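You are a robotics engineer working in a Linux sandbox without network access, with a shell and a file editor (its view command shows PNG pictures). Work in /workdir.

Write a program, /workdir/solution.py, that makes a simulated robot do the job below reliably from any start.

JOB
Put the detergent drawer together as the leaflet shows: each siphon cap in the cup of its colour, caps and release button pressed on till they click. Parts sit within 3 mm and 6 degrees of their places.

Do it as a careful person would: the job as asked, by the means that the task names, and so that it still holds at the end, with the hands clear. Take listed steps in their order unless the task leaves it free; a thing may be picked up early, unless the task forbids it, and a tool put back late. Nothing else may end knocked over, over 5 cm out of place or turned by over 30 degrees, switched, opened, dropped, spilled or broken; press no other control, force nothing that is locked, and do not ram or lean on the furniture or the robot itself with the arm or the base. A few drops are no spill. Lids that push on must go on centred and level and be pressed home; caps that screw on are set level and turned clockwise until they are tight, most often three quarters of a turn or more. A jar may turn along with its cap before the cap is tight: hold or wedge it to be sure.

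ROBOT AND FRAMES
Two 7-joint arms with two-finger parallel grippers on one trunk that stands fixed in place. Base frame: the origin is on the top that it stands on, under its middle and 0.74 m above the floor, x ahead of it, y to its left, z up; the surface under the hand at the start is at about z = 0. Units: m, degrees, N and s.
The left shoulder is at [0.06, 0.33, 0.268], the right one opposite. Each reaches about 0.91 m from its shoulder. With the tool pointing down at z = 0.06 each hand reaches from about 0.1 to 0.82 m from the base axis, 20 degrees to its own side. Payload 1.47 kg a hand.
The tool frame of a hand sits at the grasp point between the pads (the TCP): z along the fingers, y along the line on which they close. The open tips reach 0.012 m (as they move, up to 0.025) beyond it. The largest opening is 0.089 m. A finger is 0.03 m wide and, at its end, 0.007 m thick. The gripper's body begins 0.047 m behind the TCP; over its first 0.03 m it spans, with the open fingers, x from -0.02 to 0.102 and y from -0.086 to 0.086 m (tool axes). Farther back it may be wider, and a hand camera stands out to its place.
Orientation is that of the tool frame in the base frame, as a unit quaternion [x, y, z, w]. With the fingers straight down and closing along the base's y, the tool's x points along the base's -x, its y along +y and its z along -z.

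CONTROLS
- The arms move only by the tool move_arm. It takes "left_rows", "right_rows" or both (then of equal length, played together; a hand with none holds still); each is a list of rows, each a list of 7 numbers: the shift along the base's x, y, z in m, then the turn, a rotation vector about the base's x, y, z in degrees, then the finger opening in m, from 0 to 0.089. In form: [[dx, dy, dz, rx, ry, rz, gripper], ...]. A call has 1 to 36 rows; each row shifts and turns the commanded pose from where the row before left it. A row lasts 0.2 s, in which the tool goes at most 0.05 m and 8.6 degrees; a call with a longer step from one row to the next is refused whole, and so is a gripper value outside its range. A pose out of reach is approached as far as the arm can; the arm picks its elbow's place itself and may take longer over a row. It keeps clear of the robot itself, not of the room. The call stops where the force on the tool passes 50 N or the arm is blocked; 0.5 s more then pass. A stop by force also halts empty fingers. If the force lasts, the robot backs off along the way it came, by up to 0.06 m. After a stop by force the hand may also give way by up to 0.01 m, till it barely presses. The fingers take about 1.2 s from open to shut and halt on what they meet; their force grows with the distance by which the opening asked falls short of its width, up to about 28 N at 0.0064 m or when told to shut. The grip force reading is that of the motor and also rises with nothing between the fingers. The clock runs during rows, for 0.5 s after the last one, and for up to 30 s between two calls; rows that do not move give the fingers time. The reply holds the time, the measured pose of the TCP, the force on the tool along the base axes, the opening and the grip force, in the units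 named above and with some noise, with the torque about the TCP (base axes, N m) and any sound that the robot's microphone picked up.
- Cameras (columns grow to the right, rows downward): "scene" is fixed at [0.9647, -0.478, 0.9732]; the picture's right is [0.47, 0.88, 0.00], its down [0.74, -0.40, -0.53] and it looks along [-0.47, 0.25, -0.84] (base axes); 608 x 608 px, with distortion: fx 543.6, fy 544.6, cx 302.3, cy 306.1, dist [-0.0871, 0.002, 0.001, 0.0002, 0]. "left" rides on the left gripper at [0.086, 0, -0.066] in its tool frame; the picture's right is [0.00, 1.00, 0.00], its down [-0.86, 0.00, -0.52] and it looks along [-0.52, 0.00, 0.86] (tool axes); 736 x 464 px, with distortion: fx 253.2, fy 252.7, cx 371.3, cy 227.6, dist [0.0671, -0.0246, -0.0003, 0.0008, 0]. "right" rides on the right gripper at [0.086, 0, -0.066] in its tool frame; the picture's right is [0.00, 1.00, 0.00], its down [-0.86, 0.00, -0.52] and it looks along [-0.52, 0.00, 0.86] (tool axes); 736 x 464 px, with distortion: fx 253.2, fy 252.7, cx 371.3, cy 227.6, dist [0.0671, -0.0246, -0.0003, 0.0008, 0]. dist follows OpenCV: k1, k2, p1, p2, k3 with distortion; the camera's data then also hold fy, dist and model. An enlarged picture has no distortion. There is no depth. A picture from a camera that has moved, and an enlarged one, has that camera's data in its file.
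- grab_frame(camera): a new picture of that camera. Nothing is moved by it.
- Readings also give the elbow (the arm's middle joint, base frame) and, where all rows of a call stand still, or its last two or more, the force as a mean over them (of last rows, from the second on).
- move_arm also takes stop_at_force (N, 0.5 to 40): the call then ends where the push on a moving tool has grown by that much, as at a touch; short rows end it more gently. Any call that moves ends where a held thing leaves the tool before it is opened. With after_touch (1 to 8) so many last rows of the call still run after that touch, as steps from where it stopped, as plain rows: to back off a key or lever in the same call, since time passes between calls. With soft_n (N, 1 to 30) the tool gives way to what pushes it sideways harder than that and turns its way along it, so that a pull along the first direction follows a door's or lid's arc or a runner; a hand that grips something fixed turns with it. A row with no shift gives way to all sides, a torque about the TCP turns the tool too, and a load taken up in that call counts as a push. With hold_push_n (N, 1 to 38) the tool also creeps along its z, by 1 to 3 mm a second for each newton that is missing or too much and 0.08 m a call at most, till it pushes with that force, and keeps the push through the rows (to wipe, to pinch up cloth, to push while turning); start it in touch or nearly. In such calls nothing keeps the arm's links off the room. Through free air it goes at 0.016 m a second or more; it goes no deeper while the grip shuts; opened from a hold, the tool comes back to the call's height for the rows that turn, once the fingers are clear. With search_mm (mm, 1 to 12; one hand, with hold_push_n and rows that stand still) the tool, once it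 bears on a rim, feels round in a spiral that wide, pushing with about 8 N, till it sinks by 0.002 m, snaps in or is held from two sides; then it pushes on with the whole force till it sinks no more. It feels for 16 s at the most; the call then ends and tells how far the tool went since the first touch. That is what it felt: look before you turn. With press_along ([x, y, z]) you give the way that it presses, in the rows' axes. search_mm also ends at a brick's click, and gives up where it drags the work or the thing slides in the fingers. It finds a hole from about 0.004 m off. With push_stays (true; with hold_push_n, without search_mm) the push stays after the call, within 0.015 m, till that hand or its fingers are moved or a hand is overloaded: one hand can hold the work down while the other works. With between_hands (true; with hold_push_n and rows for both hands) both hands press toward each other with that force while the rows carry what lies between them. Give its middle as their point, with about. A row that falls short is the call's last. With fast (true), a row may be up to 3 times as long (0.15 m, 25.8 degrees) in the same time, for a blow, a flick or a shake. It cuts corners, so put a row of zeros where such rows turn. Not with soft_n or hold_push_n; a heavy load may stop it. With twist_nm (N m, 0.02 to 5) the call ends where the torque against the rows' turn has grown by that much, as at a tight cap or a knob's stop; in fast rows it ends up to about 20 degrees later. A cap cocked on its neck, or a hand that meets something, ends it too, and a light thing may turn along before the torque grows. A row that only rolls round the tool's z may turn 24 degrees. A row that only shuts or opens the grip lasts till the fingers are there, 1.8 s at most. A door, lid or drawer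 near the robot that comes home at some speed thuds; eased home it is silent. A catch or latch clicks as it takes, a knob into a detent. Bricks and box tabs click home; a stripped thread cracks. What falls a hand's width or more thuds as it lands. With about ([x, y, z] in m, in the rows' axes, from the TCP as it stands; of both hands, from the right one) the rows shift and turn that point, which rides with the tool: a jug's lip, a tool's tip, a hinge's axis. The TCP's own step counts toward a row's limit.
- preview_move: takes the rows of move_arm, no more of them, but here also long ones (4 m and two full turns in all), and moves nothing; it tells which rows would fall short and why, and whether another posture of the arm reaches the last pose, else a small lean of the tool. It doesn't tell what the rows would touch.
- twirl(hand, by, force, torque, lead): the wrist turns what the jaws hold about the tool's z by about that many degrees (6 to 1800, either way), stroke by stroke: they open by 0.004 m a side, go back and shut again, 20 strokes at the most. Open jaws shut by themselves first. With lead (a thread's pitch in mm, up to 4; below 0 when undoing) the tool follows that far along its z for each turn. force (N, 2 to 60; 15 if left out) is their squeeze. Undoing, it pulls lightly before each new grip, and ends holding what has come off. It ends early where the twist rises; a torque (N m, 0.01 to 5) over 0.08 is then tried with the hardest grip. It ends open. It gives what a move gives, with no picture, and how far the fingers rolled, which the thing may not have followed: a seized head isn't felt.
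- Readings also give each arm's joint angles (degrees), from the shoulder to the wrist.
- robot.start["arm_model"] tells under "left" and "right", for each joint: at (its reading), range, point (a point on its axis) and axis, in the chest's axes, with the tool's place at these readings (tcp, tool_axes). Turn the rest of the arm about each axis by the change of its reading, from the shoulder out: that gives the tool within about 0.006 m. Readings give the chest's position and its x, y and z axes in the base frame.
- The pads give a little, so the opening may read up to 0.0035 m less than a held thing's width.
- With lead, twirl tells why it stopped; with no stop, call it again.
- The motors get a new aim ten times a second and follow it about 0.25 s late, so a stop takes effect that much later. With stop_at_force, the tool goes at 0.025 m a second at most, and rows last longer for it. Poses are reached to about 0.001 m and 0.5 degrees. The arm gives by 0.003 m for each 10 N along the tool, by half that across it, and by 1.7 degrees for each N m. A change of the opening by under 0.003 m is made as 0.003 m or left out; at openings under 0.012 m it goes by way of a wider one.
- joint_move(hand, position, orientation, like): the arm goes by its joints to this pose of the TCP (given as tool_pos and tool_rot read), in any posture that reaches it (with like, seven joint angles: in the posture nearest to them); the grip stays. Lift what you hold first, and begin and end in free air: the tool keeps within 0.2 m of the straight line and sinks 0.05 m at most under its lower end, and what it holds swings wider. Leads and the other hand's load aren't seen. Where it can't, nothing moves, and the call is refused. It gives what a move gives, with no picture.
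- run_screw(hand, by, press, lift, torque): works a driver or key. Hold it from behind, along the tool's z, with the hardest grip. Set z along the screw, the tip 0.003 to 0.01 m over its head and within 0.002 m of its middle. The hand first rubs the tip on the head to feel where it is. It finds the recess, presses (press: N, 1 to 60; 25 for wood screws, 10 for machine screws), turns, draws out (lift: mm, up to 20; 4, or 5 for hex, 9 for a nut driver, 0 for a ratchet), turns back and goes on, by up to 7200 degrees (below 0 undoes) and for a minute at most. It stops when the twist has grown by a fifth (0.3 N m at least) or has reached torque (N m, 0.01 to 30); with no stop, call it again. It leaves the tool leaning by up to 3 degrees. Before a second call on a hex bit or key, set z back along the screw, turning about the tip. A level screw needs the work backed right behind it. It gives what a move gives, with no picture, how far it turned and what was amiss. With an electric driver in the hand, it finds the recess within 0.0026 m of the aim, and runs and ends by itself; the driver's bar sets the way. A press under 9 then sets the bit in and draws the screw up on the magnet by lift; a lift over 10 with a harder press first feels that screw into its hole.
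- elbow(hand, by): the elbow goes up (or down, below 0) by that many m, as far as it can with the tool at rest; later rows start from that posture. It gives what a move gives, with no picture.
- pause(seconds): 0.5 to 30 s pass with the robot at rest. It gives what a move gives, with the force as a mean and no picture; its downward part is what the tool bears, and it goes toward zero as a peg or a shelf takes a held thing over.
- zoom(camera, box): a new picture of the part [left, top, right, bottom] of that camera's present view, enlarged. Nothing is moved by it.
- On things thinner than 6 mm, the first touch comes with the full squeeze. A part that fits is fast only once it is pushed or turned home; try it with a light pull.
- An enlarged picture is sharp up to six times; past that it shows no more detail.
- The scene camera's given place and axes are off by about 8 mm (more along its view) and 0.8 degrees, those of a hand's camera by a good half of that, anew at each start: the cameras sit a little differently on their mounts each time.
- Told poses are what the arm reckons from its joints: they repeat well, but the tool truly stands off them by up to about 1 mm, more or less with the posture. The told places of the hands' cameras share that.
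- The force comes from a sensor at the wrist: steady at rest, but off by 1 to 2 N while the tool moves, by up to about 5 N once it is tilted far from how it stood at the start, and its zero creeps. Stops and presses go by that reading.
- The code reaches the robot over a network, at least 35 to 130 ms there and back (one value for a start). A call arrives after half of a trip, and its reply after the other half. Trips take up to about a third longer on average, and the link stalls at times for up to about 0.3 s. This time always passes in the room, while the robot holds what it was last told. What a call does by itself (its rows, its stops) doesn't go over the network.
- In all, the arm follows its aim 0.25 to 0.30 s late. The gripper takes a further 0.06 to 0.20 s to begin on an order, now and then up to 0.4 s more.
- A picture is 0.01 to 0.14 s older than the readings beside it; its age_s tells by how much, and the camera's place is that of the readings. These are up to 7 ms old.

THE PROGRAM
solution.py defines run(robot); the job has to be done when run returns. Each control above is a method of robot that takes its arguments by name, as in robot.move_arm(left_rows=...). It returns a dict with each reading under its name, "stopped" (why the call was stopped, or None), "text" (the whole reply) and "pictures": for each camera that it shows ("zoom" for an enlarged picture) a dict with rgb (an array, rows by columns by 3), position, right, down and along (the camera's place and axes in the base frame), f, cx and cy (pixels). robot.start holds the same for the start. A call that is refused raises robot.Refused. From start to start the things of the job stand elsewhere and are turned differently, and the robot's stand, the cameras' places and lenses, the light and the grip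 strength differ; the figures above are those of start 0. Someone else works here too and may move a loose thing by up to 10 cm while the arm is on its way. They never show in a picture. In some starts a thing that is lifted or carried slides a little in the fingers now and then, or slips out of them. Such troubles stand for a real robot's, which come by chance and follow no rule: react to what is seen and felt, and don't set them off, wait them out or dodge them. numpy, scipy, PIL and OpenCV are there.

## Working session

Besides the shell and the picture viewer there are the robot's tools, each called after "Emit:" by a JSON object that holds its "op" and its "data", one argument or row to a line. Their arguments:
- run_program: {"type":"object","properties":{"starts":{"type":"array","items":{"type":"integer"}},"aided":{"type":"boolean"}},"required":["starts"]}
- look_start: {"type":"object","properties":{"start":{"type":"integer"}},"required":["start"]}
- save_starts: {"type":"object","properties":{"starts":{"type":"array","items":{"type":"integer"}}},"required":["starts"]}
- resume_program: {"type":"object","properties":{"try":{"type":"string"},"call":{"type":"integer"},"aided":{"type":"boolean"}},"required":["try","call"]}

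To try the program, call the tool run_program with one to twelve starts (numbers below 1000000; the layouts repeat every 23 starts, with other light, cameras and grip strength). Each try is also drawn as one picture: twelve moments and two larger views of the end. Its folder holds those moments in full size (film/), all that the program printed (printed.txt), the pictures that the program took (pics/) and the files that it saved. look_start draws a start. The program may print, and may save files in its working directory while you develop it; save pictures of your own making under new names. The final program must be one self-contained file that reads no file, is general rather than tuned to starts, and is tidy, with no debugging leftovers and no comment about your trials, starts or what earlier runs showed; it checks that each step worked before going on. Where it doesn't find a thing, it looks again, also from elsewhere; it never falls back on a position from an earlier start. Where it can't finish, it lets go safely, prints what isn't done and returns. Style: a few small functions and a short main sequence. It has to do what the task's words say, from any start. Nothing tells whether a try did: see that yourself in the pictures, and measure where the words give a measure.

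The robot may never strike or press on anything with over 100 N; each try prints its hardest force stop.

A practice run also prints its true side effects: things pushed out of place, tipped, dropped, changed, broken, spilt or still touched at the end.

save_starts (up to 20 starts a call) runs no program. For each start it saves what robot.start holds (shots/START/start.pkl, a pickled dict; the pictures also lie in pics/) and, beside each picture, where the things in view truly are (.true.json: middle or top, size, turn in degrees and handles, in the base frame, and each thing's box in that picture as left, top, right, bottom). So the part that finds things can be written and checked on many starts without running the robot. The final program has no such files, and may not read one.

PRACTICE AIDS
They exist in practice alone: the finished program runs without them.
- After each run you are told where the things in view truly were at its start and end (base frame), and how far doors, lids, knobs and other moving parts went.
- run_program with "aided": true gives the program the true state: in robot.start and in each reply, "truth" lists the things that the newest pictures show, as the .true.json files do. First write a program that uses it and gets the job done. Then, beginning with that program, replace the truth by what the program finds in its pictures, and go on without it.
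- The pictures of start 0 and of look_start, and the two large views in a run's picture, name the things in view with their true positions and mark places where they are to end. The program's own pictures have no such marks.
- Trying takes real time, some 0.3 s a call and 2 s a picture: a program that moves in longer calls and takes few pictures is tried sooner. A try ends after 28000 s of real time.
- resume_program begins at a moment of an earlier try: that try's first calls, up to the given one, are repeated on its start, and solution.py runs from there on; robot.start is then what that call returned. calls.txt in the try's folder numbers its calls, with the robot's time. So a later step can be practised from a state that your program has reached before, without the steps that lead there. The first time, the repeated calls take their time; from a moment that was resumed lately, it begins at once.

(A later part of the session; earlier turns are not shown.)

Emit:
{"op": "run_program", "data": {
  "starts": [241,231,242,243,244,245,246,247,248,249,250,251],
  "aided": true
}}

```text
start 241: the program ran to its end; ended at 583 s after 395 calls; force stops 0; side effects: none; picture: runs/036_start241/film.png
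truly, at the start (base frame, m): detergent drawer middle [0.327, -0.242, 0.023], turned 43.0 degrees; drawer divider middle [0.613, -0.423, 0.036], turned -16.0 degrees; liquid flap middle [0.601, -0.465, 0.035], turned 74.0 degrees; softener cup middle [0.428, -0.376, 0.016], turned -7.0 degrees; bleach cup middle [0.304, -0.566, 0.016], turned 17.0 degrees; cup cover middle [0.075, -0.149, 0.009], turned -138.0 degrees; drawer front middle [0.218, -0.096, 0.029], turned -126.0 degrees; blue siphon cap middle [0.322, -0.094, 0.008], turned 127.0 degrees; green siphon cap middle [0.61, -0.611, 0.008], turned -94.0 degrees; release button middle [0.168, -0.346, 0.009], turned 32.0 degrees; leaflet middle [0.551, -0.07, 0.133], turned -51.0 degrees; slotted block middle [0.607, -0.444, 0.01], turned -16.0 degrees
truly, at the end (base frame, m): detergent drawer middle [0.329, -0.24, 0.023], turned 43.0 degrees; drawer divider middle [0.332, -0.238, 0.032], turned 43.0 degrees; liquid flap middle [0.381, -0.232, 0.031], turned 42.0 degrees; softener cup middle [0.277, -0.249, 0.02], turned 43.0 degrees; bleach cup middle [0.329, -0.2, 0.02], turned 43.0 degrees; cup cover middle [0.299, -0.229, 0.045], turned 42.0 degrees; drawer front middle [0.248, -0.315, 0.03], turned 43.0 degrees; blue siphon cap middle [0.259, -0.265, 0.03], turned 55.0 degrees; green siphon cap middle [0.339, -0.192, 0.03], turned -45.0 degrees; release button middle [0.367, -0.164, 0.039], turned -99.0 degrees; slotted block middle [0.607, -0.444, 0.01], turned -16.0 degrees; leaflet middle [0.551, -0.07, 0.133], turned -51.0 degrees
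clock 582.4 calls 395 pics 142 cpu 88 wall 1688

start 231: the program ran to its end; ended at 592 s after 409 calls; force stops 0; side effects: none; picture: runs/036_start231/film.png
truly, at the start (base frame, m): detergent drawer middle [0.332, 0.354, 0.023], turned 135.0 degrees; drawer divider middle [0.25, 0.097, 0.036], turned -133.0 degrees; liquid flap middle [0.218, 0.127, 0.035], turned -43.0 degrees; softener cup middle [0.276, -0.012, 0.016], turned 54.0 degrees; bleach cup middle [0.407, 0.178, 0.016], turned -135.0 degrees; cup cover middle [0.467, 0.538, 0.009], turned 42.0 degrees; drawer front middle [0.539, 0.44, 0.029], turned -46.0 degrees; blue siphon cap middle [0.292, 0.221, 0.008], turned 167.0 degrees; release button middle [0.438, 0.234, 0.009], turned -33.0 degrees; leaflet middle [0.633, 0.183, 0.133], turned -132.0 degrees; slotted block middle [0.234, 0.112, 0.01], turned -133.0 degrees
truly, at the end (base frame, m): detergent drawer middle [0.333, 0.352, 0.023], turned 134.0 degrees; drawer divider middle [0.331, 0.355, 0.032], turned -46.0 degrees; liquid flap middle [0.324, 0.404, 0.031], turned -46.0 degrees; softener cup middle [0.343, 0.299, 0.02], turned 134.0 degrees; bleach cup middle [0.293, 0.352, 0.02], turned 135.0 degrees; cup cover middle [0.322, 0.321, 0.045], turned 134.0 degrees; drawer front middle [0.41, 0.273, 0.03], turned 134.0 degrees; blue siphon cap middle [0.36, 0.282, 0.03], turned -148.0 degrees; green siphon cap middle [0.284, 0.361, 0.03], turned -86.0 degrees; release button middle [0.255, 0.388, 0.039], turned 27.0 degrees; slotted block middle [0.234, 0.113, 0.01], turned -133.0 degrees; leaflet middle [0.633, 0.183, 0.133], turned -132.0 degrees
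clock 591.9 calls 409 pics 145 cpu 91 wall 1709

start 242: the program ran to its end; ended at 458 s after 332 calls; force stops 0; side effects: none; picture: runs/036_start242/film.png
truly, at the start (base frame, m): detergent drawer middle [0.482, -0.254, 0.023], turned -122.0 degrees; drawer divider middle [0.221, -0.141, 0.036], turned 121.0 degrees; liquid flap middle [0.259, -0.119, 0.035], turned -149.0 degrees; softener cup middle [0.375, 0.015, 0.016], turned -64.0 degrees; bleach cup middle [0.276, -0.301, 0.016], turned -109.0 degrees; cup cover middle [0.522, -0.501, 0.009], turned -107.0 degrees; drawer front middle [0.616, -0.299, 0.029], turned 129.0 degrees; blue siphon cap middle [0.326, -0.231, 0.008], turned -176.0 degrees; green siphon cap middle [0.087, -0.209, 0.008], turned 179.0 degrees; release button middle [0.327, -0.43, 0.009], turned -165.0 degrees; leaflet middle [0.251, -0.557, 0.133], turned 137.0 degrees; slotted block middle [0.24, -0.13, 0.01], turned 121.0 degrees
truly, at the end (base frame, m): detergent drawer middle [0.492, -0.254, 0.023], turned -121.0 degrees; drawer divider middle [0.49, -0.256, 0.032], turned 59.0 degrees; liquid flap middle [0.444, -0.275, 0.031], turned -122.0 degrees; softener cup middle [0.54, -0.231, 0.02], turned -121.0 degrees; bleach cup middle [0.503, -0.292, 0.02], turned -122.0 degrees; cup cover middle [0.524, -0.256, 0.045], turned -122.0 degrees; drawer front middle [0.549, -0.159, 0.03], turned -121.0 degrees; blue siphon cap middle [0.553, -0.21, 0.03], turned 76.0 degrees; green siphon cap middle [0.496, -0.303, 0.03], turned -1.0 degrees; release button middle [0.477, -0.338, 0.039], turned 68.0 degrees; slotted block middle [0.24, -0.13, 0.01], turned 121.0 degrees
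clock 457.0 calls 332 pics 128 cpu 64 wall 1492

start 243: the simulator could not run this start; take another

start 244: the program ran to its end; ended at 631 s after 437 calls; force stops 0; side effects: none; picture: runs/036_start244/film.png
truly, at the start (base frame, m): detergent drawer middle [0.294, -0.295, 0.023], turned 104.0 degrees; drawer divider middle [0.529, -0.394, 0.036], turned -45.0 degrees; liquid flap middle [0.498, -0.426, 0.035], turned 45.0 degrees; softener cup middle [0.594, -0.639, 0.016], turned -43.0 degrees; bleach cup middle [0.727, -0.484, 0.016], turned -141.0 degrees; cup cover middle [0.119, -0.122, 0.009], turned -95.0 degrees; drawer front middle [0.203, 0.029, 0.029], turned 152.0 degrees; blue siphon cap middle [0.388, -0.205, 0.008], turned -39.0 degrees; green siphon cap middle [0.374, -0.525, 0.008], turned 88.0 degrees; release button middle [0.489, -0.256, 0.009], turned -3.0 degrees; leaflet middle [0.533, -0.074, 0.133], turned -43.0 degrees; slotted block middle [0.514, -0.41, 0.01], turned -45.0 degrees
truly, at the end (base frame, m): detergent drawer middle [0.295, -0.296, 0.023], turned 104.0 degrees; drawer divider middle [0.295, -0.292, 0.032], turned -76.0 degrees; liquid flap middle [0.314, -0.247, 0.031], turned 104.0 degrees; softener cup middle [0.278, -0.346, 0.02], turned 104.0 degrees; bleach cup middle [0.261, -0.276, 0.02], turned 104.0 degrees; cup cover middle [0.27, -0.317, 0.045], turned 104.0 degrees; drawer front middle [0.321, -0.403, 0.03], turned 104.0 degrees; blue siphon cap middle [0.284, -0.37, 0.03], turned -15.0 degrees; green siphon cap middle [0.258, -0.263, 0.03], turned -1.0 degrees; release button middle [0.246, -0.226, 0.039], turned -65.0 degrees; slotted block middle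 [0.514, -0.41, 0.01], turned -45.0 degrees; leaflet middle [0.533, -0.074, 0.133], turned -43.0 degrees
clock 630.7 calls 437 pics 142 cpu 90 wall 1838

start 245: the program ran to its end; ended at 625 s after 414 calls; force stops 0; side effects: none; picture: runs/036_start245/film.png
truly, at the start (base frame, m): detergent drawer middle [0.302, 0.234, 0.023], turned -167.0 degrees; drawer divider middle [0.174, 0.022, 0.036], turned -139.0 degrees; liquid flap middle [0.145, 0.055, 0.035], turned -49.0 degrees; softener cup middle [0.208, 0.404, 0.016], turned 77.0 degrees; bleach cup middle [0.065, -0.123, 0.016], turned 99.0 degrees; cup cover middle [0.307, 0.508, 0.009], turned 100.0 degrees; drawer front middle [0.506, 0.526, 0.029], turned -176.0 degrees; blue siphon cap middle [0.405, 0.472, 0.008], turned -139.0 degrees; green siphon cap middle [-0.001, 0.15, 0.008], turned -169.0 degrees; release button middle [0.498, 0.333, 0.009], turned 52.0 degrees; leaflet middle [0.518, 0.098, 0.133], turned -138.0 degrees; slotted block middle [0.159, 0.039, 0.01], turned -139.0 degrees
truly, at the end (base frame, m): detergent drawer middle [0.307, 0.233, 0.023], turned -167.0 degrees; drawer divider middle [0.303, 0.232, 0.032], turned 13.0 degrees; liquid flap middle [0.258, 0.252, 0.031], turned 13.0 degrees; softener cup middle [0.357, 0.213, 0.02], turned -167.0 degrees; bleach cup middle [0.287, 0.198, 0.02], turned -167.0 degrees; cup cover middle [0.328, 0.207, 0.045], turned -168.0 degrees; drawer front middle [0.414, 0.257, 0.03], turned -167.0 degrees; blue siphon cap middle [0.38, 0.218, 0.03], turned 44.0 degrees; green siphon cap middle [0.274, 0.195, 0.03], turned -85.0 degrees; release button middle [0.236, 0.185, 0.039], turned -172.0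 degrees; leaflet middle [0.518, 0.098, 0.133], turned -138.0 degrees; slotted block middle [0.159, 0.039, 0.01], turned -139.0 degrees; cordless toothbrush middle [-0.451, -0.497, 0.143], turned -135.0 degrees; cordless flosser middle [-0.514, -0.56, 0.141], turned -135.0 degrees
clock 625.4 calls 414 pics 142 cpu 95 wall 1802

start 246: the program ran to its end; ended at 630 s after 428 calls; force stops 0; side effects: none; picture: runs/036_start246/film.png
truly, at the start (base frame, m): detergent drawer middle [0.379, 0.34, 0.023], turned -44.0 degrees; drawer divider middle [0.207, 0.023, 0.036], turned -116.0 degrees; liquid flap middle [0.167, 0.042, 0.035], turned -26.0 degrees; softener cup middle [0.181, 0.225, 0.016], turned 55.0 degrees; bleach cup middle [0.395, 0.155, 0.016], turned -89.0 degrees; cup cover middle [0.455, 0.582, 0.009], turned 180.0 degrees; drawer front middle [0.585, 0.48, 0.029], turned -167.0 degrees; blue siphon cap middle [0.295, 0.246, 0.008], turned -156.0 degrees; green siphon cap middle [0.29, 0.158, 0.008], turned -145.0 degrees; release button middle [0.508, 0.426, 0.009], turned 57.0 degrees; leaflet middle [0.534, 0.048, 0.133], turned -133.0 degrees; slotted block middle [0.187, 0.032, 0.01], turned -116.0 degrees
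truly, at the end (base frame, m): detergent drawer middle [0.382, 0.34, 0.023], turned -45.0 degrees; drawer divider middle [0.385, 0.337, 0.032], turned -45.0 degrees; liquid flap middle [0.392, 0.288, 0.031], turned 136.0 degrees; softener cup middle [0.371, 0.392, 0.02], turned -44.0 degrees; bleach cup middle [0.423, 0.342, 0.02], turned -45.0 degrees; cup cover middle [0.393, 0.371, 0.045], turned -45.0 degrees; drawer front middle [0.304, 0.417, 0.03], turned -45.0 degrees; blue siphon cap middle [0.354, 0.409, 0.03], turned -169.0 degrees; green siphon cap middle [0.432, 0.333, 0.03], turned -91.0 degrees; release button middle [0.461, 0.307, 0.039], turned -83.0 degrees; leaflet middle [0.534, 0.048, 0.133], turned -133.0 degrees
[93] blue cup: it has slipped out of the fingers
[130] blue cup: it has slipped out of the fingers
clock 629.8 calls 428 pics 156 cpu 105 wall 1895

start 247: the program ran to its end; ended at 551 s after 358 calls; force stops 0; side effects: none; picture: runs/036_start247/film.png
truly, at the start (base frame, m): detergent drawer middle [0.275, -0.452, 0.023], turned -106.0 degrees; drawer divider middle [0.559, -0.517, 0.036], turned -41.0 degrees; liquid flap middle [0.53, -0.55, 0.035], turned 49.0 degrees; softener cup middle [0.709, -0.654, 0.016], turned -34.0 degrees; bleach cup middle [0.442, -0.325, 0.016], turned 106.0 degrees; cup cover middle [0.188, -0.014, 0.009], turned -40.0 degrees; drawer front middle [0.356, -0.149, 0.029], turned 46.0 degrees; blue siphon cap middle [0.379, -0.271, 0.008], turned -105.0 degrees; green siphon cap middle [0.468, -0.609, 0.008], turned 43.0 degrees; release button middle [0.198, -0.279, 0.009], turned 154.0 degrees; leaflet middle [0.583, -0.163, 0.133], turned -51.0 degrees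; slotted block middle [0.545, -0.534, 0.01], turned -41.0 degrees
truly, at the end (base frame, m): detergent drawer middle [0.28, -0.455, 0.023], turned -106.0 degrees; drawer divider middle [0.279, -0.458, 0.032], turned -106.0 degrees; liquid flap middle [0.24, -0.488, 0.031], turned 75.0 degrees; softener cup middle [0.321, -0.42, 0.02], turned -106.0 degrees; bleach cup middle [0.301, -0.49, 0.02], turned -106.0 degrees; cup cover middle [0.313, -0.449, 0.045], turned -106.0 degrees; drawer front middle [0.31, -0.349, 0.03], turned -106.0 degrees; blue siphon cap middle [0.327, -0.397, 0.03], turned -119.0 degrees; green siphon cap middle [0.298, -0.503, 0.03], turned -32.0 degrees; release button middle [0.288, -0.54, 0.039], turned -74.0 degrees; slotted block middle [0.544, -0.534, 0.01], turned -41.0 degrees; leaflet middle [0.583, -0.163, 0.133], turned -51.0 degrees
clock 549.9 calls 358 pics 135 cpu 71 wall 1603

start 248: the program ran to its end; ended at 656 s after 408 calls; force stops 0; side effects: none; picture: runs/036_start248/film.png
truly, at the start (base frame, m): detergent drawer middle [0.273, -0.307, 0.023], turned 39.0 degrees; drawer divider middle [0.47, -0.398, 0.036], turned -54.0 degrees; liquid flap middle [0.435, -0.424, 0.035], turned 36.0 degrees; softener cup middle [0.658, -0.459, 0.016], turned -77.0 degrees; bleach cup middle [0.365, -0.539, 0.016], turned -86.0 degrees; cup cover middle [0.13, -0.153, 0.009], turned 26.0 degrees; drawer front middle [0.017, -0.128, 0.029], turned -32.0 degrees; blue siphon cap middle [0.247, -0.094, 0.008], turned 138.0 degrees; green siphon cap middle [0.613, -0.604, 0.008], turned -37.0 degrees; release button middle [0.22, 0.061, 0.009], turned -82.0 degrees; leaflet middle [0.514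, -0.082, 0.133], turned -47.0 degrees; slotted block middle [0.453, -0.411, 0.01], turned -54.0 degrees
truly, at the end (base frame, m): detergent drawer middle [0.276, -0.307, 0.023], turned 39.0 degrees; drawer divider middle [0.279, -0.305, 0.032], turned 39.0 degrees; liquid flap middle [0.329, -0.303, 0.031], turned 39.0 degrees; softener cup middle [0.223, -0.313, 0.02], turned 39.0 degrees; bleach cup middle [0.279, -0.268, 0.02], turned 39.0 degrees; cup cover middle [0.246, -0.294, 0.045], turned 39.0 degrees; drawer front middle [0.017, -0.128, 0.029], turned -32.0 degrees; blue siphon cap middle [0.204, -0.327, 0.03], turned 102.0 degrees; green siphon cap middle [0.289, -0.26, 0.03], turned -72.0 degrees
[316] cover: it has slipped out of the fingers
[372] button: it has slipped out of the fingers
[406] button: it is out of reach
[407] button: it is out of reach
[408] button: it is out of reach
[408] button: it is out of reach
[408] button: it is out of reach
[408] button: it is out of reach
[408] the button could not be fitted; not done: button, front
clock 655.7 calls 408 pics 135 cpu 211 wall 1904

start 249: the program ran to its end; ended at 834 s after 549 calls; force stops 0; side effects: none; picture: runs/036_start249/film.png
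truly, at the start (base frame, m): detergent drawer middle [0.393, 0.213, 0.023], turned 56.0 degrees; drawer divider middle [0.243, 0.011, 0.036], turned -122.0 degrees; liquid flap middle [0.205, 0.034, 0.035], turned -32.0 degrees; softener cup middle [0.113, 0.092, 0.016], turned 23.0 degrees; bleach cup middle [0.208, 0.262, 0.016], turned -108.0 degrees; cup cover middle [0.385, 0.583, 0.009], turned -161.0 degrees; drawer front middle [0.7, 0.558, 0.029], turned -123.0 degrees; blue siphon cap middle [0.605, 0.353, 0.008], turned -29.0 degrees; green siphon cap middle [0.1, -0.063, 0.008], turned -46.0 degrees; release button middle [0.688, 0.412, 0.009], turned -147.0 degrees; leaflet middle [0.505, 0.024, 0.133], turned -134.0 degrees; slotted block middle [0.224, 0.022, 0.01], turned -122.0 degrees
truly, at the end (base frame, m): detergent drawer middle [0.398, 0.216, 0.023], turned 55.0 degrees; drawer divider middle [0.401, 0.219, 0.032], turned -125.0 degrees; liquid flap middle [0.447, 0.235, 0.031], turned 55.0 degrees; softener cup middle [0.348, 0.196, 0.02], turned 55.0 degrees; bleach cup middle [0.39, 0.255, 0.02], turned 55.0 degrees; cup cover middle [0.365, 0.22, 0.045], turned 55.0 degrees; drawer front middle [0.335, 0.126, 0.03], turned 55.0 degrees; blue siphon cap middle [0.335, 0.176, 0.03], turned 89.0 degrees; green siphon cap middle [0.397, 0.266, 0.03], turned -94.0 degrees; release button middle [0.418, 0.299, 0.039], turned 49.0 degrees; slotted block middle [0.223, 0.023, 0.01], turned -122.0 degrees; leaflet middle [0.505, 0.023, 0.133], turned -135.0 degrees; cordless toothbrush middle [-0.38, -0.497, 0.143], turned -135.0 degrees; cordless flosser middle [-0.444, -0.561, 0.141], turned -135.0 degrees
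[229] green cap: it has slipped out of the fingers
[317] cover: it has slipped out of the fingers
[436] front: it has slipped out of the fingers
clock 832.9 calls 549 pics 191 cpu 156 wall 2599

start 250: the program ran to its end; ended at 618 s after 430 calls; force stops 0; side effects: none; picture: runs/036_start250/film.png
truly, at the start (base frame, m): detergent drawer middle [0.272, -0.435, 0.023], turned 121.0 degrees; drawer divider middle [0.532, -0.467, 0.036], turned -17.0 degrees; liquid flap middle [0.519, -0.509, 0.035], turned 73.0 degrees; softener cup middle [0.389, -0.347, 0.016], turned 98.0 degrees; bleach cup middle [0.786, -0.532, 0.016], turned 139.0 degrees; cup cover middle [0.169, -0.156, 0.009], turned -31.0 degrees; drawer front middle [0.005, -0.13, 0.029], turned -57.0 degrees; blue siphon cap middle [0.194, -0.051, 0.008], turned 179.0 degrees; green siphon cap middle [0.389, -0.63, 0.008], turned -131.0 degrees; release button middle [0.178, -0.303, 0.009], turned -118.0 degrees; leaflet middle [0.525, -0.049, 0.133], turned -52.0 degrees; slotted block middle [0.526, -0.488, 0.01], turned -17.0 degrees
truly, at the end (base frame, m): detergent drawer middle [0.27, -0.436, 0.023], turned 121.0 degrees; drawer divider middle [0.269, -0.434, 0.032], turned -59.0 degrees; liquid flap middle [0.273, -0.384, 0.031], turned 121.0 degrees; softener cup middle [0.268, -0.489, 0.02], turned 120.0 degrees; bleach cup middle [0.231, -0.428, 0.02], turned 120.0 degrees; cup cover middle [0.253, -0.464, 0.045], turned 121.0 degrees; drawer front middle [0.327, -0.531, 0.03], turned 121.0 degrees; blue siphon cap middle [0.28, -0.51, 0.03], turned 177.0 degrees; green siphon cap middle [0.224, -0.417, 0.03], turned -139.0 degrees; release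 button middle [0.203, -0.383, 0.039], turned 112.0 degrees; slotted block middle [0.526, -0.488, 0.01], turned -17.0 degrees
clock 617.3 calls 430 pics 152 cpu 80 wall 1794

start 251: the program ran to its end; ended at 661 s after 463 calls; force stops 0; side effects: none; picture: runs/036_start251/film.png
truly, at the start (base frame, m): detergent drawer middle [0.255, -0.415, 0.023], turned 115.0 degrees; drawer divider middle [0.606, -0.471, 0.036], turned -55.0 degrees; liquid flap middle [0.57, -0.496, 0.035], turned 35.0 degrees; softener cup middle [0.517, -0.564, 0.016], turned -18.0 degrees; bleach cup middle [0.461, -0.299, 0.016], turned -64.0 degrees; cup cover middle [0.014, -0.216, 0.009], turned -132.0 degrees; drawer front middle [0.271, -0.095, 0.029], turned 171.0 degrees; blue siphon cap middle [0.07, -0.442, 0.008], turned 125.0 degrees; green siphon cap middle [0.505, -0.742, 0.008], turned -43.0 degrees; release button middle [0.172, -0.241, 0.009], turned -8.0 degrees; leaflet middle [0.543, -0.101, 0.133], turned -47.0 degrees; slotted block middle [0.588, -0.484, 0.01], turned -55.0 degrees
truly, at the end (base frame, m): detergent drawer middle [0.258, -0.417, 0.023], turned 114.0 degrees; drawer divider middle [0.256, -0.413, 0.032], turned 115.0 degrees; liquid flap middle [0.267, -0.365, 0.031], turned 114.0 degrees; softener cup middle [0.249, -0.47, 0.02], turned 114.0 degrees; bleach cup middle [0.22, -0.404, 0.02], turned 114.0 degrees; cup cover middle [0.236, -0.442, 0.045], turned 114.0 degrees; drawer front middle [0.303, -0.517, 0.03], turned 115.0 degrees; blue siphon cap middle [0.259, -0.491, 0.03], turned -99.0 degrees; green siphon cap middle [0.214, -0.392, 0.03], turned 170.0 degrees; release button middle [0.197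, -0.357, 0.039], turned -87.0 degrees; slotted block middle [0.588, -0.484, 0.01], turned -55.0 degrees
clock 660.8 calls 463 pics 148 cpu 90 wall 1977
```

```bash
cd /workdir && W=200 tmp/lg 036_start248 355 410 | cut -c1-230
```

```text
[355 510 1483] mv r n1 d[0. 0. 0.] o89.0 -> p [249.4 -292. 116.5] F [0.3 0.4 -0.3] w89.0 g0.1 
[355 510 1483] -> True 1.0 [0.4 -0.7 0.2]
[355 510 1483] LOOK_AT_SEAT cover
[356 510 1484] fit drawer q0.91 e1794 c[274. -307.1 23.1] yaw38.8 z[-0.0, 0.0, 1.0] d[-0.1 0. 0.2] r[-0.1 -0. 0.] ERR[-2. -0.1 0.1] yaw39.0 tilt0
[356 510 1484] fit drawer q0.91 e1790 c[274. -307.1 23.1] yaw38.8 z[-0.0, 0.0, 1.0] d[-0.1 0. 0.2] r[-0.1 -0. 0.] ERR[-2. -0.1 0.1] yaw39.0 tilt0
[357 510 1486] fit cover q0.98 e486 c[244.2 -293.6 45.4] yaw38.8 z[0.0, 0.0, 1.0] d[-0. -0.5 0.4] r[0.1 0.3 -0.1] ERR[-1.8 0.4 0.4] yaw39.0 tilt0
[357 510 1486] -> True 0.8 [-0.3 -0.4 0.4]
[357 510 1486] FIT_PART button
[357 510 1486] PICK_UP
[357 510 1486] APPROACH
[358 518 1502] joint_move r dq4.2 q[96 -15 -52 120 104 -5 69] -> p [544.2 -10.4 389.9] F [0.1 0.3 -0.6] w89.0 g0.1 
[359 520 1504] joint_move r dq3.6 q[96 4 -44 109 70 30 35] -> p [405.7 211.8 390.3] F [0.1 0.6 -0.2] w89.0 g0.1 
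[360 521 1507] joint_move r dq3.8 q[98 22 -37 98 34 64 2] -> p [238.6 221.7 213.1] F [0.5 0.4 0.] w89.0 g0.1 
[361 523 1509] joint_move r dq4.1 q[103 40 -34 88 0 99 -31] -> p [218.3 79.1 134.7] F [0.3 0.1 -1.1] w89.0 g0.0 
[361 523 1509] LOOK button
[361 523 1509] IDENTIFY ['button'] [218.4 62.2 9.4]
[362 523 1511] rec button q0.97 e135 c[218.4 62.5 8.3] yaw-81.7 z[-0.14, 0.99, 0.0] ERR[-1.6 1.5 -0.7] yaw-82.0 tilt90
[362 523 1511] fit button q0.97 e134 c[218.4 62.4 8.2] yaw-83.5 z[-0.14, 0.99, 0.0] d[0.1 0.1 -1.2] r[0.2 0. -0.1] ERR[-1.6 1.4 -0.8] yaw-82.0 tilt90
[362 523 1511] fit button q0.97 e135 c[218.4 62.6 8.4] yaw-83.0 z[-0.14, 0.99, 0.0] d[0.1 0.3 -1.] r[0.2 0. -0.1] ERR[-1.6 1.6 -0.6] yaw-82.0 tilt90
[364 526 1515] mv r n9 d[0.3 -0.2 -80.2] r[0.3 0. -0.] o26.0 -> p [217.8 78.2 55.2] F [0.4 0.1 -0.1] w25.9 g0.1 
[365 526 1516] fit button q0.95 e115 c[218.5 62.4 8.2] yaw112.8 z[-0.14, 0.99, 0.0] d[0.1 -0.1 -0.1] r[-0.1 -0. 0.] ERR[-1.5 1.4 -0.8] yaw-82.0 tilt90
[366 528 1519] mv r n6 d[0.2 0.3 -23.] r[-0.2 -0.1 0.] o26.0 saf=5 -> p [218.5 78.8 32.] F [0.4 0.2 -0.3] w25.9 g0.0 
[367 529 1521] mv r n1 d[0. 0. 0.] o0.0 -> p [218.5 78.9 32.2] F [0.5 0.1 0.1] w17.9 g28.3 
[368 531 1526] mv r n8 d[0. 0. 103.9] o0.0 -> p [218.2 79.7 136.5] F [0.3 0.2 -0.4] w17.9 g28.0 
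[369 531 1527] fit button q0.96 e90 c[219.2 62.9 112.1] yaw96.5 z[-0.14, 0.99, 0.03] d[0.4 -0.7 -0.4] r[1.5 0.2 -0.2] ERR[-0.8 0.9 -0.9] yaw42.0 tilt90
[369 531 1527] grasp w 18.0 cost 4.0 onward 9.0 lean 45.0
[369 531 1527] SET_DOWN
[370 538 1545] joint_move r dq1.7 q[91 19 -25 109 22 80 -64] -> p [168.2 92.3 141.1] F [0.4 0.5 -0.2] w17.9 g27.4 
[371 539 1548] joint_move r dq3.3 q[70 6 -10 129 46 60 -94] -> p [165.1 99.2 144.] F [0.3 0.4 -0.1] w17.9 g27.4 
[372 541 1552] joint_move r dq0.8 q[54 -7 0 150 71 42 -124] -> p [213.7 53.4 131.2] F [0.4 0.6 -0.1] w0.0 g22.0 heard: thud / stopped (right hand): the held thing left the tool
[372 541 1552] PRINT button: it has slipped out of the fingers
[372 541 1552] RECOVER
[373 542 1554] mv r n1 d[0. 0. 0.] o8.0 -> p [213.7 53.4 131.1] F [0.4 0.5 -0.1] w8.0 g0.0 
[374 544 1556] mv r n1 d[0. 0. 0.] o89.0 -> p [213.7 53.5 131.1] F [0.3 0.6 -0.1] w89.0 g0.0 
[374 544 1556] RUMMAGE button [200.2 75.4 18.]
[374 544 1556] FACE [200.2 75.4 18.] 126.6 120.0
[375 546 1559] joint_move r dq6.9 q[56 -4 6 141 36 45 -95] -> p [186.3 58.5 130.1] F [0.7 0.5 -0.1] w89.0 g0.1 
[376 547 1561] joint_move r dq13.1 q[58 -2 13 133 0 48 -65] LIKE[71. -1. 0. 133. -0. 48. -64.] -> p [202. 74.3 145.4] F [0.3 0.3 -0.2] w89.0 g0.0 
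[377 547 1563] FACE [200.2 75.4 18.] 126.6 240.0
[378 551 1567] joint_move r dq13.4 q[58 -1 13 133 1 48 -155] LIKE[71. -1. 0. 133. -0. 48. -154.] -> p [202.2 74.8 145.] F [0.4 0.3 -0.1] w89.0 g0.2 
[379 551 1569] FACE [200.2 75.4 18.] 126.6 360.0
[380 557 1577] joint_move r dq19.6 q[51 -1 19 133 1 48 70] LIKE[71. -1. -0. 133. 0. 48. 71.] -> p [202.3 74.7 145.2] F [0.5 0.5 -0.2] w89.0 g0.0 
[381 557 1590] UNEARTH [123, 124, 125] cpu11 button q0.66 e19 c[364.7 97.5 7.8] yaw-18.6 z[0.39, -0.78, 0.49] ERR[-4.3 -3.5 -1.2] yaw101.0 tilt90
[381 557 1590] LOOK_ROUND button 0
[381 557 1590] FACE [200.2 75.4 0.] 330 -0.0
[382 569 1610] joint_move r dq3.0 q[68 -10 2 110 0 79 70] -> p [202.7 75.1 330.5] F [0.3 0.2 -0.1] w89.0 g0.1 
[383 569 1612] FACE [200.2 75.4 0.] 330 180.0
[384 574 1622] joint_move r dq0.9 q[70 -10 0 111 0 79 -110] -> p [203.4 74.7 330.4] F [0.4 0.4 -0.1] w89.0 g0.1 
[386 574 1626] RUMMAGE button [358.7 101.7 18.]
[386 574 1626] FACE [358.7 101.7 18.] 126.6 179.9
[387 576 1630] joint_move r dq1.0 q[67 18 0 110 -24 57 -98] -> p [323.7 122.4 136.2] F [0.6 0.2 -0.4] w89.0 g0.1 
[388 576 1632] FACE [358.7 101.7 18.] 126.6 299.9
[389 579 1638] joint_move r dq0.6 q[47 32 39 101 -56 82 -162] -> p [290.6 141.7 132.4] F [0.2 0.1 -0.4] w89.0 g0.0 
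[390 579 1640] FACE [358.7 101.7 18.] 126.6 419.9
[391 585 1650] joint_move r dq2.0 q[76 26 3 103 -41 72 55] -> p [290.1 142.1 134.1] F [0.5 0.1 -0.3] w89.0 g0.1 
[392 585 1661] UNEARTH [129, 130, 131] cpu9 button q0.87 e193 c[366.2 102.2 8.2] yaw4.9 z[-0.98, -0.19, 0.03] ERR[-2.8 1.2 -0.8] yaw101.0 tilt90
[392 585 1661] PICK_UP
[392 585 1661] APPROACH
[392 585 1668] FETCH
[392 585 1668] PARK
[393 604 1700] joint_move r dq4.7 q[64 -27 -14 105 -48 103 14] -> p [412.6 -240.3 514.2] F [0.5 0.1 -0.3] w89.0 g0.1 
[394 606 1704] joint_move r dq14.1 q[47 -71 -44 108 -51 123 -34] LIKE[61. -82. -36. 107. -59. 137. -24.] -> p [237.5 -633.6 380.4] F [0.5 0.3 -0.2] w89.0 g0.0 
[394 606 1705] CALIBRATE
[394 606 1705] FACE [274. -307.1 23.1] 170 120.2
[395 612 1718] joint_move l dq1.4 q[90 -42 41 88 -23 99 168] -> p [-148.1 133.7 641.9] F [3.6 -0.9 -1.4] w89.0 g0.0 
[396 614 1721] joint_move l dq0.9 q[84 -6 3 76 -6 99 156] -> p [109.5 -108. 525.3] F [0.6 -0.1 0.] w89.0 g0.1 
[397 616 1724] joint_move l dq1.1 q[76 46 -9 57 6 78 158] -> p [275.6 -306.7 191.7] F [-0.2 -0.4 -0.2] w89.0 g0.1 
[398 616 1727] fit drawer q0.82 e2032 c[274.7 -308.1 19.9] yaw38.5 z[0.0, -0.01, 1.0] d[0.6 -1. -3.2] r[0.8 0.2 -0.4] ERR[-1.3 -1.1 -3.1] yaw39.0 tilt0
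[398 616 1727] fit drawer q0.83 e2070 c[274.7 -308.1 19.9] yaw38.5 z[0.0, -0.01, 1.0] d[0.7 -1. -3.2] r[0.8 0.3 -0.3] ERR[-1.3 -1.1 -3.1] yaw39.0 tilt0
[398 616 1727] fit drawer q0.83 e2045 c[274.7 -308.1 19.9] yaw38.4 z[0.0, -0.01, 1.0] d[0.6 -1. -3.2] r[0.8 0.2 -0.4] ERR[-1.3 -1.1 -3.1] yaw39.0 tilt0
[398 616 1727] FACE [274. -307.1 23.1] 170 210.2
[399 622 1737] joint_move l dq3.7 q[69 45 4 58 -3 77 -62] -> p [275.7 -306.7 190.7] F [-0.7 -0.1 0.] w89.0 g0.1 
[400 622 1739] fit drawer q0.82 e1949 c[275.1 -307.6 19.5] yaw38.5 z[0.01, -0.0, 1.0] d[1. -0.5 -3.7] r[0.3 0.7 -0.3] ERR[-0.9 -0.6 -3.5] yaw39.0 tilt0
[400 622 1739] fit drawer q0.83 e2001 c[275.1 -307.6 19.5] yaw38.5 z[0.01, -0.01, 1.0] d[1. -0.5 -3.7] r[0.4 0.8 -0.3] ERR[-0.9 -0.6 -3.5] yaw39.0 tilt0
[400 622 1739] fit drawer q0.82 e1953 c[275.1 -307.6 19.5] yaw38.5 z[0.01, -0.0, 1.0] d[1. -0.5 -3.7] r[0.4 0.8 -0.3] ERR[-0.9 -0.6 -3.5] yaw39.0 tilt0
[400 622 1739] FACE [274. -307.1 23.1] 170 300.2
[401 625 1744] joint_move l dq1.2 q[72 46 -1 56 1 78 26] -> p [275.2 -307.3 192.5] F [-0.4 -0.3 -0.1] w89.0 g0.0 
[402 625 1746] fit drawer q0.80 e1732 c[274.4 -307.5 19.6] yaw38.5 z[-0.0, 0.01, 1.0] d[0.4 -0.4 -3.5] r[-0.3 -0.1 -0.3] ERR[-1.6 -0.5 -3.4] yaw39.0 tilt0
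[402 625 1746] fit drawer q0.80 e1731 c[274.4 -307.5 19.6] yaw38.5 z[-0.0, 0.01, 1.0] d[0.4 -0.4 -3.5] r[-0.3 -0.1 -0.3] ERR[-1.6 -0.5 -3.4] yaw39.0 tilt0
[402 625 1746] fit drawer q0.80 e1724 c[274.4 -307.5 19.6] yaw38.5 z[-0.0, 0.01, 1.0] d[0.4 -0.4 -3.5] r[-0.3 -0.1 -0.3] ERR[-1.6 -0.5 -3.4] yaw39.0 tilt0
[402 625 1746] FACE [274. -307.1 23.1] 170 390.2
[403 629 1753] joint_move l dq1.6 q[73 46 -3 57 2 78 115] -> p [275.2 -307.6 192.3] F [-0.3 0. 0.3] w89.0 g0.1 
[404 629 1756] fit drawer q0.84 e1945 c[274.5 -308.4 20.2] yaw38.4 z[-0.0, -0.01, 1.0] d[0.5 -1.3 -2.9] r[0.5 0. -0.4] ERR[-1.5 -1.4 -2.8] yaw39.0 tilt0
[404 629 1756] fit drawer q0.84 e1956 c[274.5 -308.4 20.2] yaw38.4 z[-0.0, -0.01, 1.0] d[0.5 -1.3 -2.9] r[0.5 0. -0.4] ERR[-1.5 -1.4 -2.8] yaw39.0 tilt0
[404 629 1756] fit drawer q0.84 e1956 c[274.5 -308.4 20.2] yaw38.4 z[-0.0, -0.01, 1.0] d[0.5 -1.3 -2.9] r[0.5 0. -0.4] ERR[-1.5 -1.4 -2.8] yaw39.0 tilt0
[404 629 1756] mount [0.45, -0.4, -3.27] [-0.39, -0.1, -0.06] [277.5 -305.7 -0.]
[404 629 1756] PICK_UP
[404 629 1756] APPROACH
[404 629 1758] RECOVER
[404 629 1758] PARK
[405 637 1774] joint_move l dq1.5 q[80 -48 14 110 20 101 84] -> p [-69. 103.2 508.] F [1.1 0.1 -0.4] w89.0 g0.0 
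[406 640 1779] joint_move l dq0.4 q[95 -52 48 112 37 105 50] -> p [-289. 329.2 380.1] F [-0.5 -0.6 0.1] w89.0 g0.1 
[406 640 1779] PRINT button: it is out of reach
[406 640 1779] RECOVER
[406 640 1779] PICK_UP
[406 640 1779] APPROACH
[406 640 1784] FETCH
[406 640 1784] PARK
[407 647 1794] joint_move r dq34.6 q[-13 -71 -44 109 -51 123 -34] LIKE[21. -93. -22. 103. -66. 156. -12.] -> p [-112.9 -633.7 380.5] F [0.6 0.3 -0.3] w89.0 g0.0 
[407 647 1794] PICK_UP
[407 647 1794] APPROACH
[407 647 1797] RECOVER
[407 647 1797] PARK
[407 647 1797] PRINT button: it is out of reach
[407 647 1797] RECOVER
[407 647 1797] PICK_UP
[407 647 1797] APPROACH
[407 647 1801] FETCH
[407 647 1801] PARK
[408 656 1816] joint_move r dq1.6 q[0 -56 -48 111 -41 109 -47] -> p [59.7 -681.6 380.] F [0.6 0.6 -0.1] w89.0 g0.0 
[408 656 1816] PICK_UP
[408 656 1816] APPROACH
[408 656 1818] RECOVER
[408 656 1818] PARK
[408 656 1819] PRINT button: it is out of reach
[408 656 1819] RECOVER
[408 656 1819] PICK_UP
[408 656 1819] APPROACH
[408 656 1823] FETCH
[408 656 1823] PARK
[408 656 1823] PICK_UP
[408 656 1823] APPROACH
[408 656 1825] RECOVER
[408 656 1825] PARK
[408 656 1826] PRINT button: it is out of reach
[408 656 1826] RECOVER
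[408 656 1826] PICK_UP
[408 656 1826] APPROACH
[408 656 1829] FETCH
[408 656 1829] PARK
[408 656 1830] PICK_UP
[408 656 1830] APPROACH
[408 656 1832] RECOVER
[408 656 1832] PARK
[408 656 1832] PRINT button: it is out of reach
[408 656 1832] RECOVER
[408 656 1832] PICK_UP
[408 656 1832] APPROACH
[408 656 1836] FETCH
[408 656 1836] PARK
[408 656 1837] PICK_UP
[408 656 1837] APPROACH
[408 656 1839] RECOVER
[408 656 1839] PARK
[408 656 1839] PRINT button: it is out of reach
[408 656 1839] RECOVER
[408 656 1839] PICK_UP
[408 656 1839] APPROACH
[408 656 1843] FETCH
[408 656 1843] PARK
[408 656 1844] PICK_UP
[408 656 1844] APPROACH
[408 656 1846] RECOVER
[408 656 1846] PARK
[408 656 1846] PRINT button: it is out of reach
[408 656 1846] RECOVER
[408 656 1846] PICK_UP
[408 656 1846] APPROACH
[408 656 1850] FETCH
[408 656 1850] PARK
[408 656 1850] PICK_UP
[408 656 1850] APPROACH
[408 656 1853] RECOVER
[408 656 1853] PARK
[408 656 1853] PRINT button: it is out of reach
[408 656 1853] RECOVER
[408 656 1853] PICK_UP
[408 656 1853] APPROACH
[408 656 1859] FETCH
[408 656 1859] PARK
[408 656 1859] PICK_UP
[408 656 1859] APPROACH
[408 656 1862] RECOVER
[408 656 1862] PARK
[408 656 1862] PRINT button: it is out of reach
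[408 656 1862] RECOVER
[408 656 1862] PICK_UP
[408 656 1862] APPROACH
[408 656 1866] FETCH
[408 656 1866] PARK
[408 656 1867] PICK_UP
[408 656 1867] APPROACH
[408 656 1869] RECOVER
[408 656 1869] PARK
[408 656 1869] PRINT button: it is out of reach
[408 656 1869] RECOVER
[408 656 1869] PICK_UP
[408 656 1869] APPROACH
[408 656 1873] FETCH
[408 656 1873] PARK
[408 656 1874] PICK_UP
[408 656 1874] APPROACH
[408 656 1876] RECOVER
[408 656 1876] PARK
[408 656 1876] PRINT button: it is out of reach
[408 656 1876] RECOVER
[408 656 1876] PICK_UP
[408 656 1876] APPROACH
[408 656 1880] FETCH
[408 656 1880] PARK
[408 656 1880] PICK_UP
[408 656 1880] APPROACH
[408 656 1883] RECOVER
[408 656 1883] PARK
[408 656 1883] PRINT button: it is out of reach
[408 656 1883] RECOVER
[408 656 1883] PICK_UP
[408 656 1883] APPROACH
[408 656 1887] FETCH
[408 656 1887] PARK
[408 656 1887] PICK_UP
[408 656 1887] APPROACH
[408 656 1889] RECOVER
[408 656 1889] PARK
[408 656 1890] PRINT button: it is out of reach
[408 656 1890] RECOVER
[408 656 1890] PICK_UP
[408 656 1890] APPROACH
[408 656 1894] FETCH
[408 656 1894] PARK
[408 656 1894] PICK_UP
[408 656 1894] APPROACH
[408 656 1896] RECOVER
[408 656 1896] PARK
[408 656 1897] PRINT button: it is out of reach
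[408 656 1897] RECOVER
[408 656 1897] PICK_UP
[408 656 1897] APPROACH
[408 656 1900] FETCH
[408 656 1900] PARK
[408 656 1901] PICK_UP
[408 656 1901] APPROACH
[408 656 1903] RECOVER
[408 656 1903] PARK
[408 656 1904] PRINT button: it is out of reach
[408 656 1904] RECOVER
[408 656 1904] PRINT the button could not be fitted; not done: button, front
[408 656 1904] RECOVER
```

View /workdir/runs/036_start248/film.png

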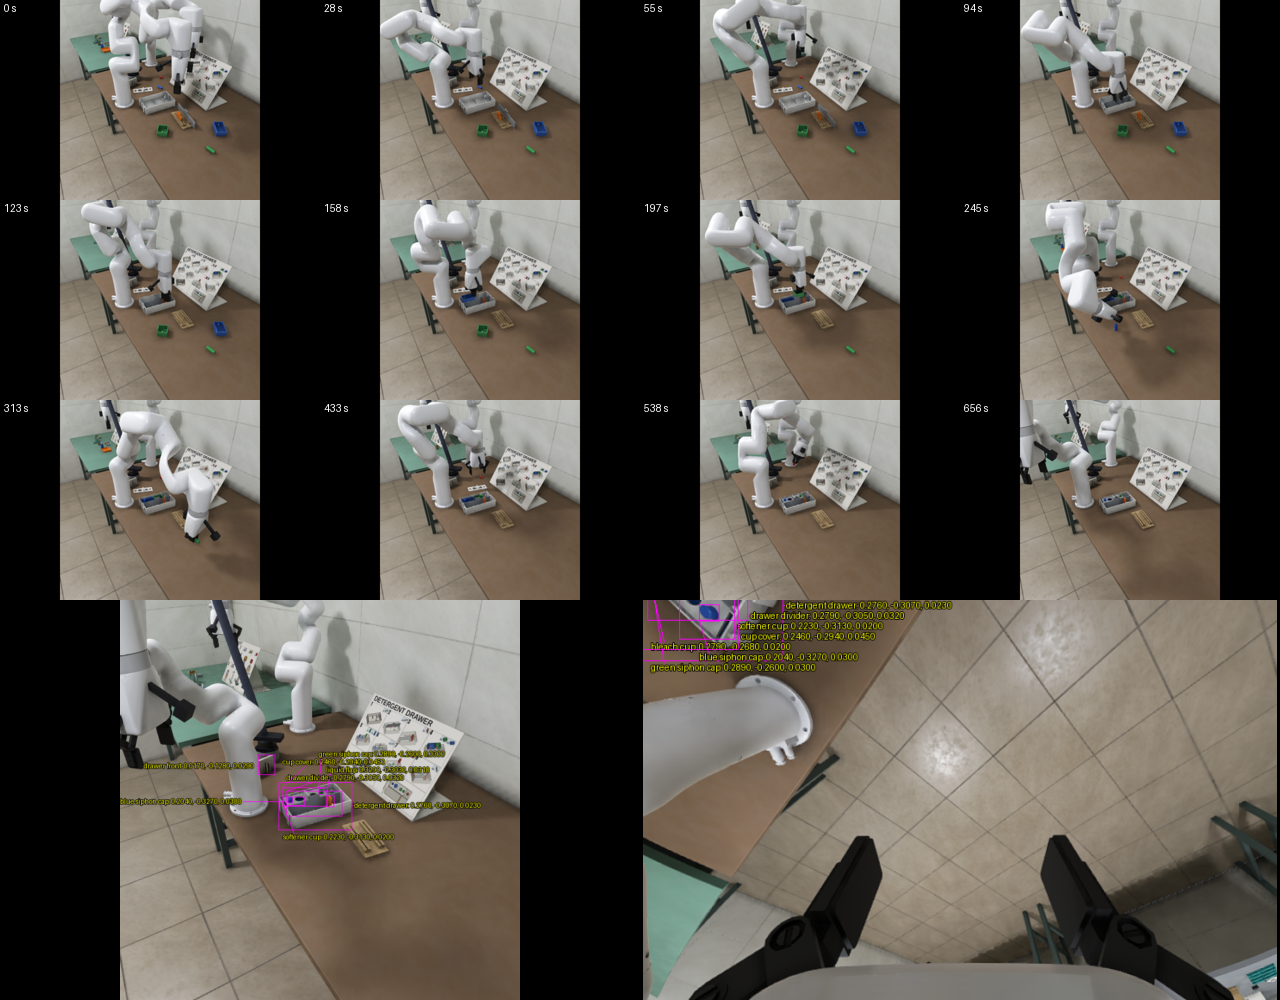

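```bash
cd /workdir && cat tmp/mock.py && ls runs/036_start248/ && grep -n "def make_parts" -A75 src/a_base.py
```

```text
from common import *
sol.time=type('t',(),{'sleep':staticmethod(lambda s:None)})
class Mock:
    class Refused(Exception): pass
    def __init__(s,i):
        s.start=pickle.load(open(f'shots/{i}/start.pkl','rb'));s.sk={h:Skeleton(h) for h in('left','right')}
        s.q={h:np.array(s.start[h+'_joint angles']) for h in s.sk};s.w={h:89 for h in s.sk};s.clock=0;s.hold=0;s.jm=0
    def reply(s):
        r={'stopped':None,'text':''}
        for h in s.sk:
            T=s.sk[h].frames(s.q[h])[0,8]
            r[h+'_tool_pos']=T[:3,3]/1000;r[h+'_tool_rot']=Rotation.from_matrix(T[:3,:3]).as_quat();r[h+'_joint angles']=s.q[h];r[h+'_gripper_width']=s.w[h]/1000
        return r
    def move_arm(s,**k):
        for h in s.sk:
            if h+'_rows' not in k: continue
            T=s.sk[h].frames(s.q[h])[0,8]
            assert 1<=len(k[h+'_rows'])<=36
            for r in k[h+'_rows']:
                r=np.array(r);assert norm(r[:3])<=.05 and (norm(r[3:6])<=8.6 or norm(r[:5])==0 and abs(r[5])<24),r
                T=moved(T,1000*r[:3],r[3:6],T[:3,3]);q,ok=s.sk[h].solve(T[None],s.q[h][None],6);s.q[h]=q[0]
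                if not ok[0]: print('   !! row short',h,T[:3,3],q[0])
                s.w[h]=max(r[6]*1000,s.hold)
            n=len(k[h+'_rows'])
        s.clock+=.2*n+.6
        return s.reply()
    def preview_move(s,**k): return {'text':''}
    def joint_move(s,hand,position,orientation,like):
        s.clock+=1+abs(np.array(like)-s.q[hand]).max()/52;s.q[hand]=np.array(like);s.jm+=1;return s.reply()
def lean(T): return round(float(np.degrees(np.arccos(np.clip(-T[2,2],-1,1)))))
class MB(Bench):
    def view(s,*a,**k): s.robot.clock+=.3;return None
    def look(s,t): return True
    def track(s,*a): return True
TABLES=pickle.load(open('tmp/tables.pkl','rb'))
def setup(i,rng=None):
    R=Mock(i);b=MB(R);P={t.name:t for t in b.things};tr=truth(i,P)
    for n,t in P.items():
        if n in tr: t.seen_at(tr[n])
    b.leaflet=tr['leaflet'];b.table=TABLES.get(i%23) or (pose(b.leaflet[:3,3],np.round(difference(np.eye(4),b.leaflet)[1]/45)*45),as_boxes([(-720,720,-530,310,0,0)]));b.fence()
    divider, flap = b.parts[:2]
    b.block.seen_at(flap.T @ pose([0, 22 * np.sign(carry(inv(flap.T), divider.centre())[0, 1]), -8]))
    for a in (b.arm,b.idle): a.move(raised(a.T,450-a.T[2,3]))
    spots=np.array([[*t.centre(),1] for t in b.parts if t.colour!='white'])
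    if spots[:,1].sum()<0: b.arm,b.idle=b.idle,b.arm
    b.park(spots)
    return R,b,P
def why(arm,T,boxes,rise):
    print('tool',T[:3,3],'x',T[:3,0],'z',T[:3,2],'r',norm(T[:2,3]-arm.base[:2]).round())
    q,ok=arm.postures(raised(T,rise)[None],arm.q)
    for k in range(len(q)):
        qq=q[k:k+1];out=f' {int(ok[k])} {qq[0].round()}'
        for sh in(1,.5,0):
            qq,o=arm.solve(raised(T,rise*sh)[None],qq,4);gp=arm.gaps(qq,boxes);out+=f' | {int(o[0])} sl{np.minimum(qq-JOINT_LOW,JOINT_HIGH-qq).min():.0f} {gp[:,0].clip(max=99).astype(int)}'
        print(out)
calls.txt
film
film.png
fits.pkl
log.txt
pics
printed.txt
solution.py
state_123.pkl
state_152.pkl
state_205.pkl
state_281.pkl
state_357.pkl
state_41.pkl
state_68.pkl
state_91.pkl
349:def make_parts(drawer):
350-    """The parts in the leaflet's order."""
351-    blue = make_cup('blue cup', 'blue', drawer, pose([-48, 29.5, 4]), 40, -24)
352-    green = make_cup('green cup', 'green', drawer, pose([24, 29.5, 4]), 28, 13)
353-    return [make_plate('divider', 'white', drawer, pose([0, 0, 4]), 96.5, 42, 16, 56),
354-            make_plate('flap', 'orange', drawer, pose([40, -29.5, 4], 90 * Z), 27, 38, 12, 54),
355-            blue, green,
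356-            make_cap('blue cap', 'blue', blue, pose([-24, 0, 4]), 8, 44, 22),
357-            make_cap('green cap', 'green', green, pose([13, 0, 4]), 8, 44, 22),
358-            make_cover(drawer),
359-            make_cap('button', 'red', drawer, pose([76, 31, 26]), 9, 26, 13),
360-            make_front(drawer)]
```

```bash
cd /workdir && python3 tmp/show.py 036_start248 127,129,130,131
```

```text
(no output)
```

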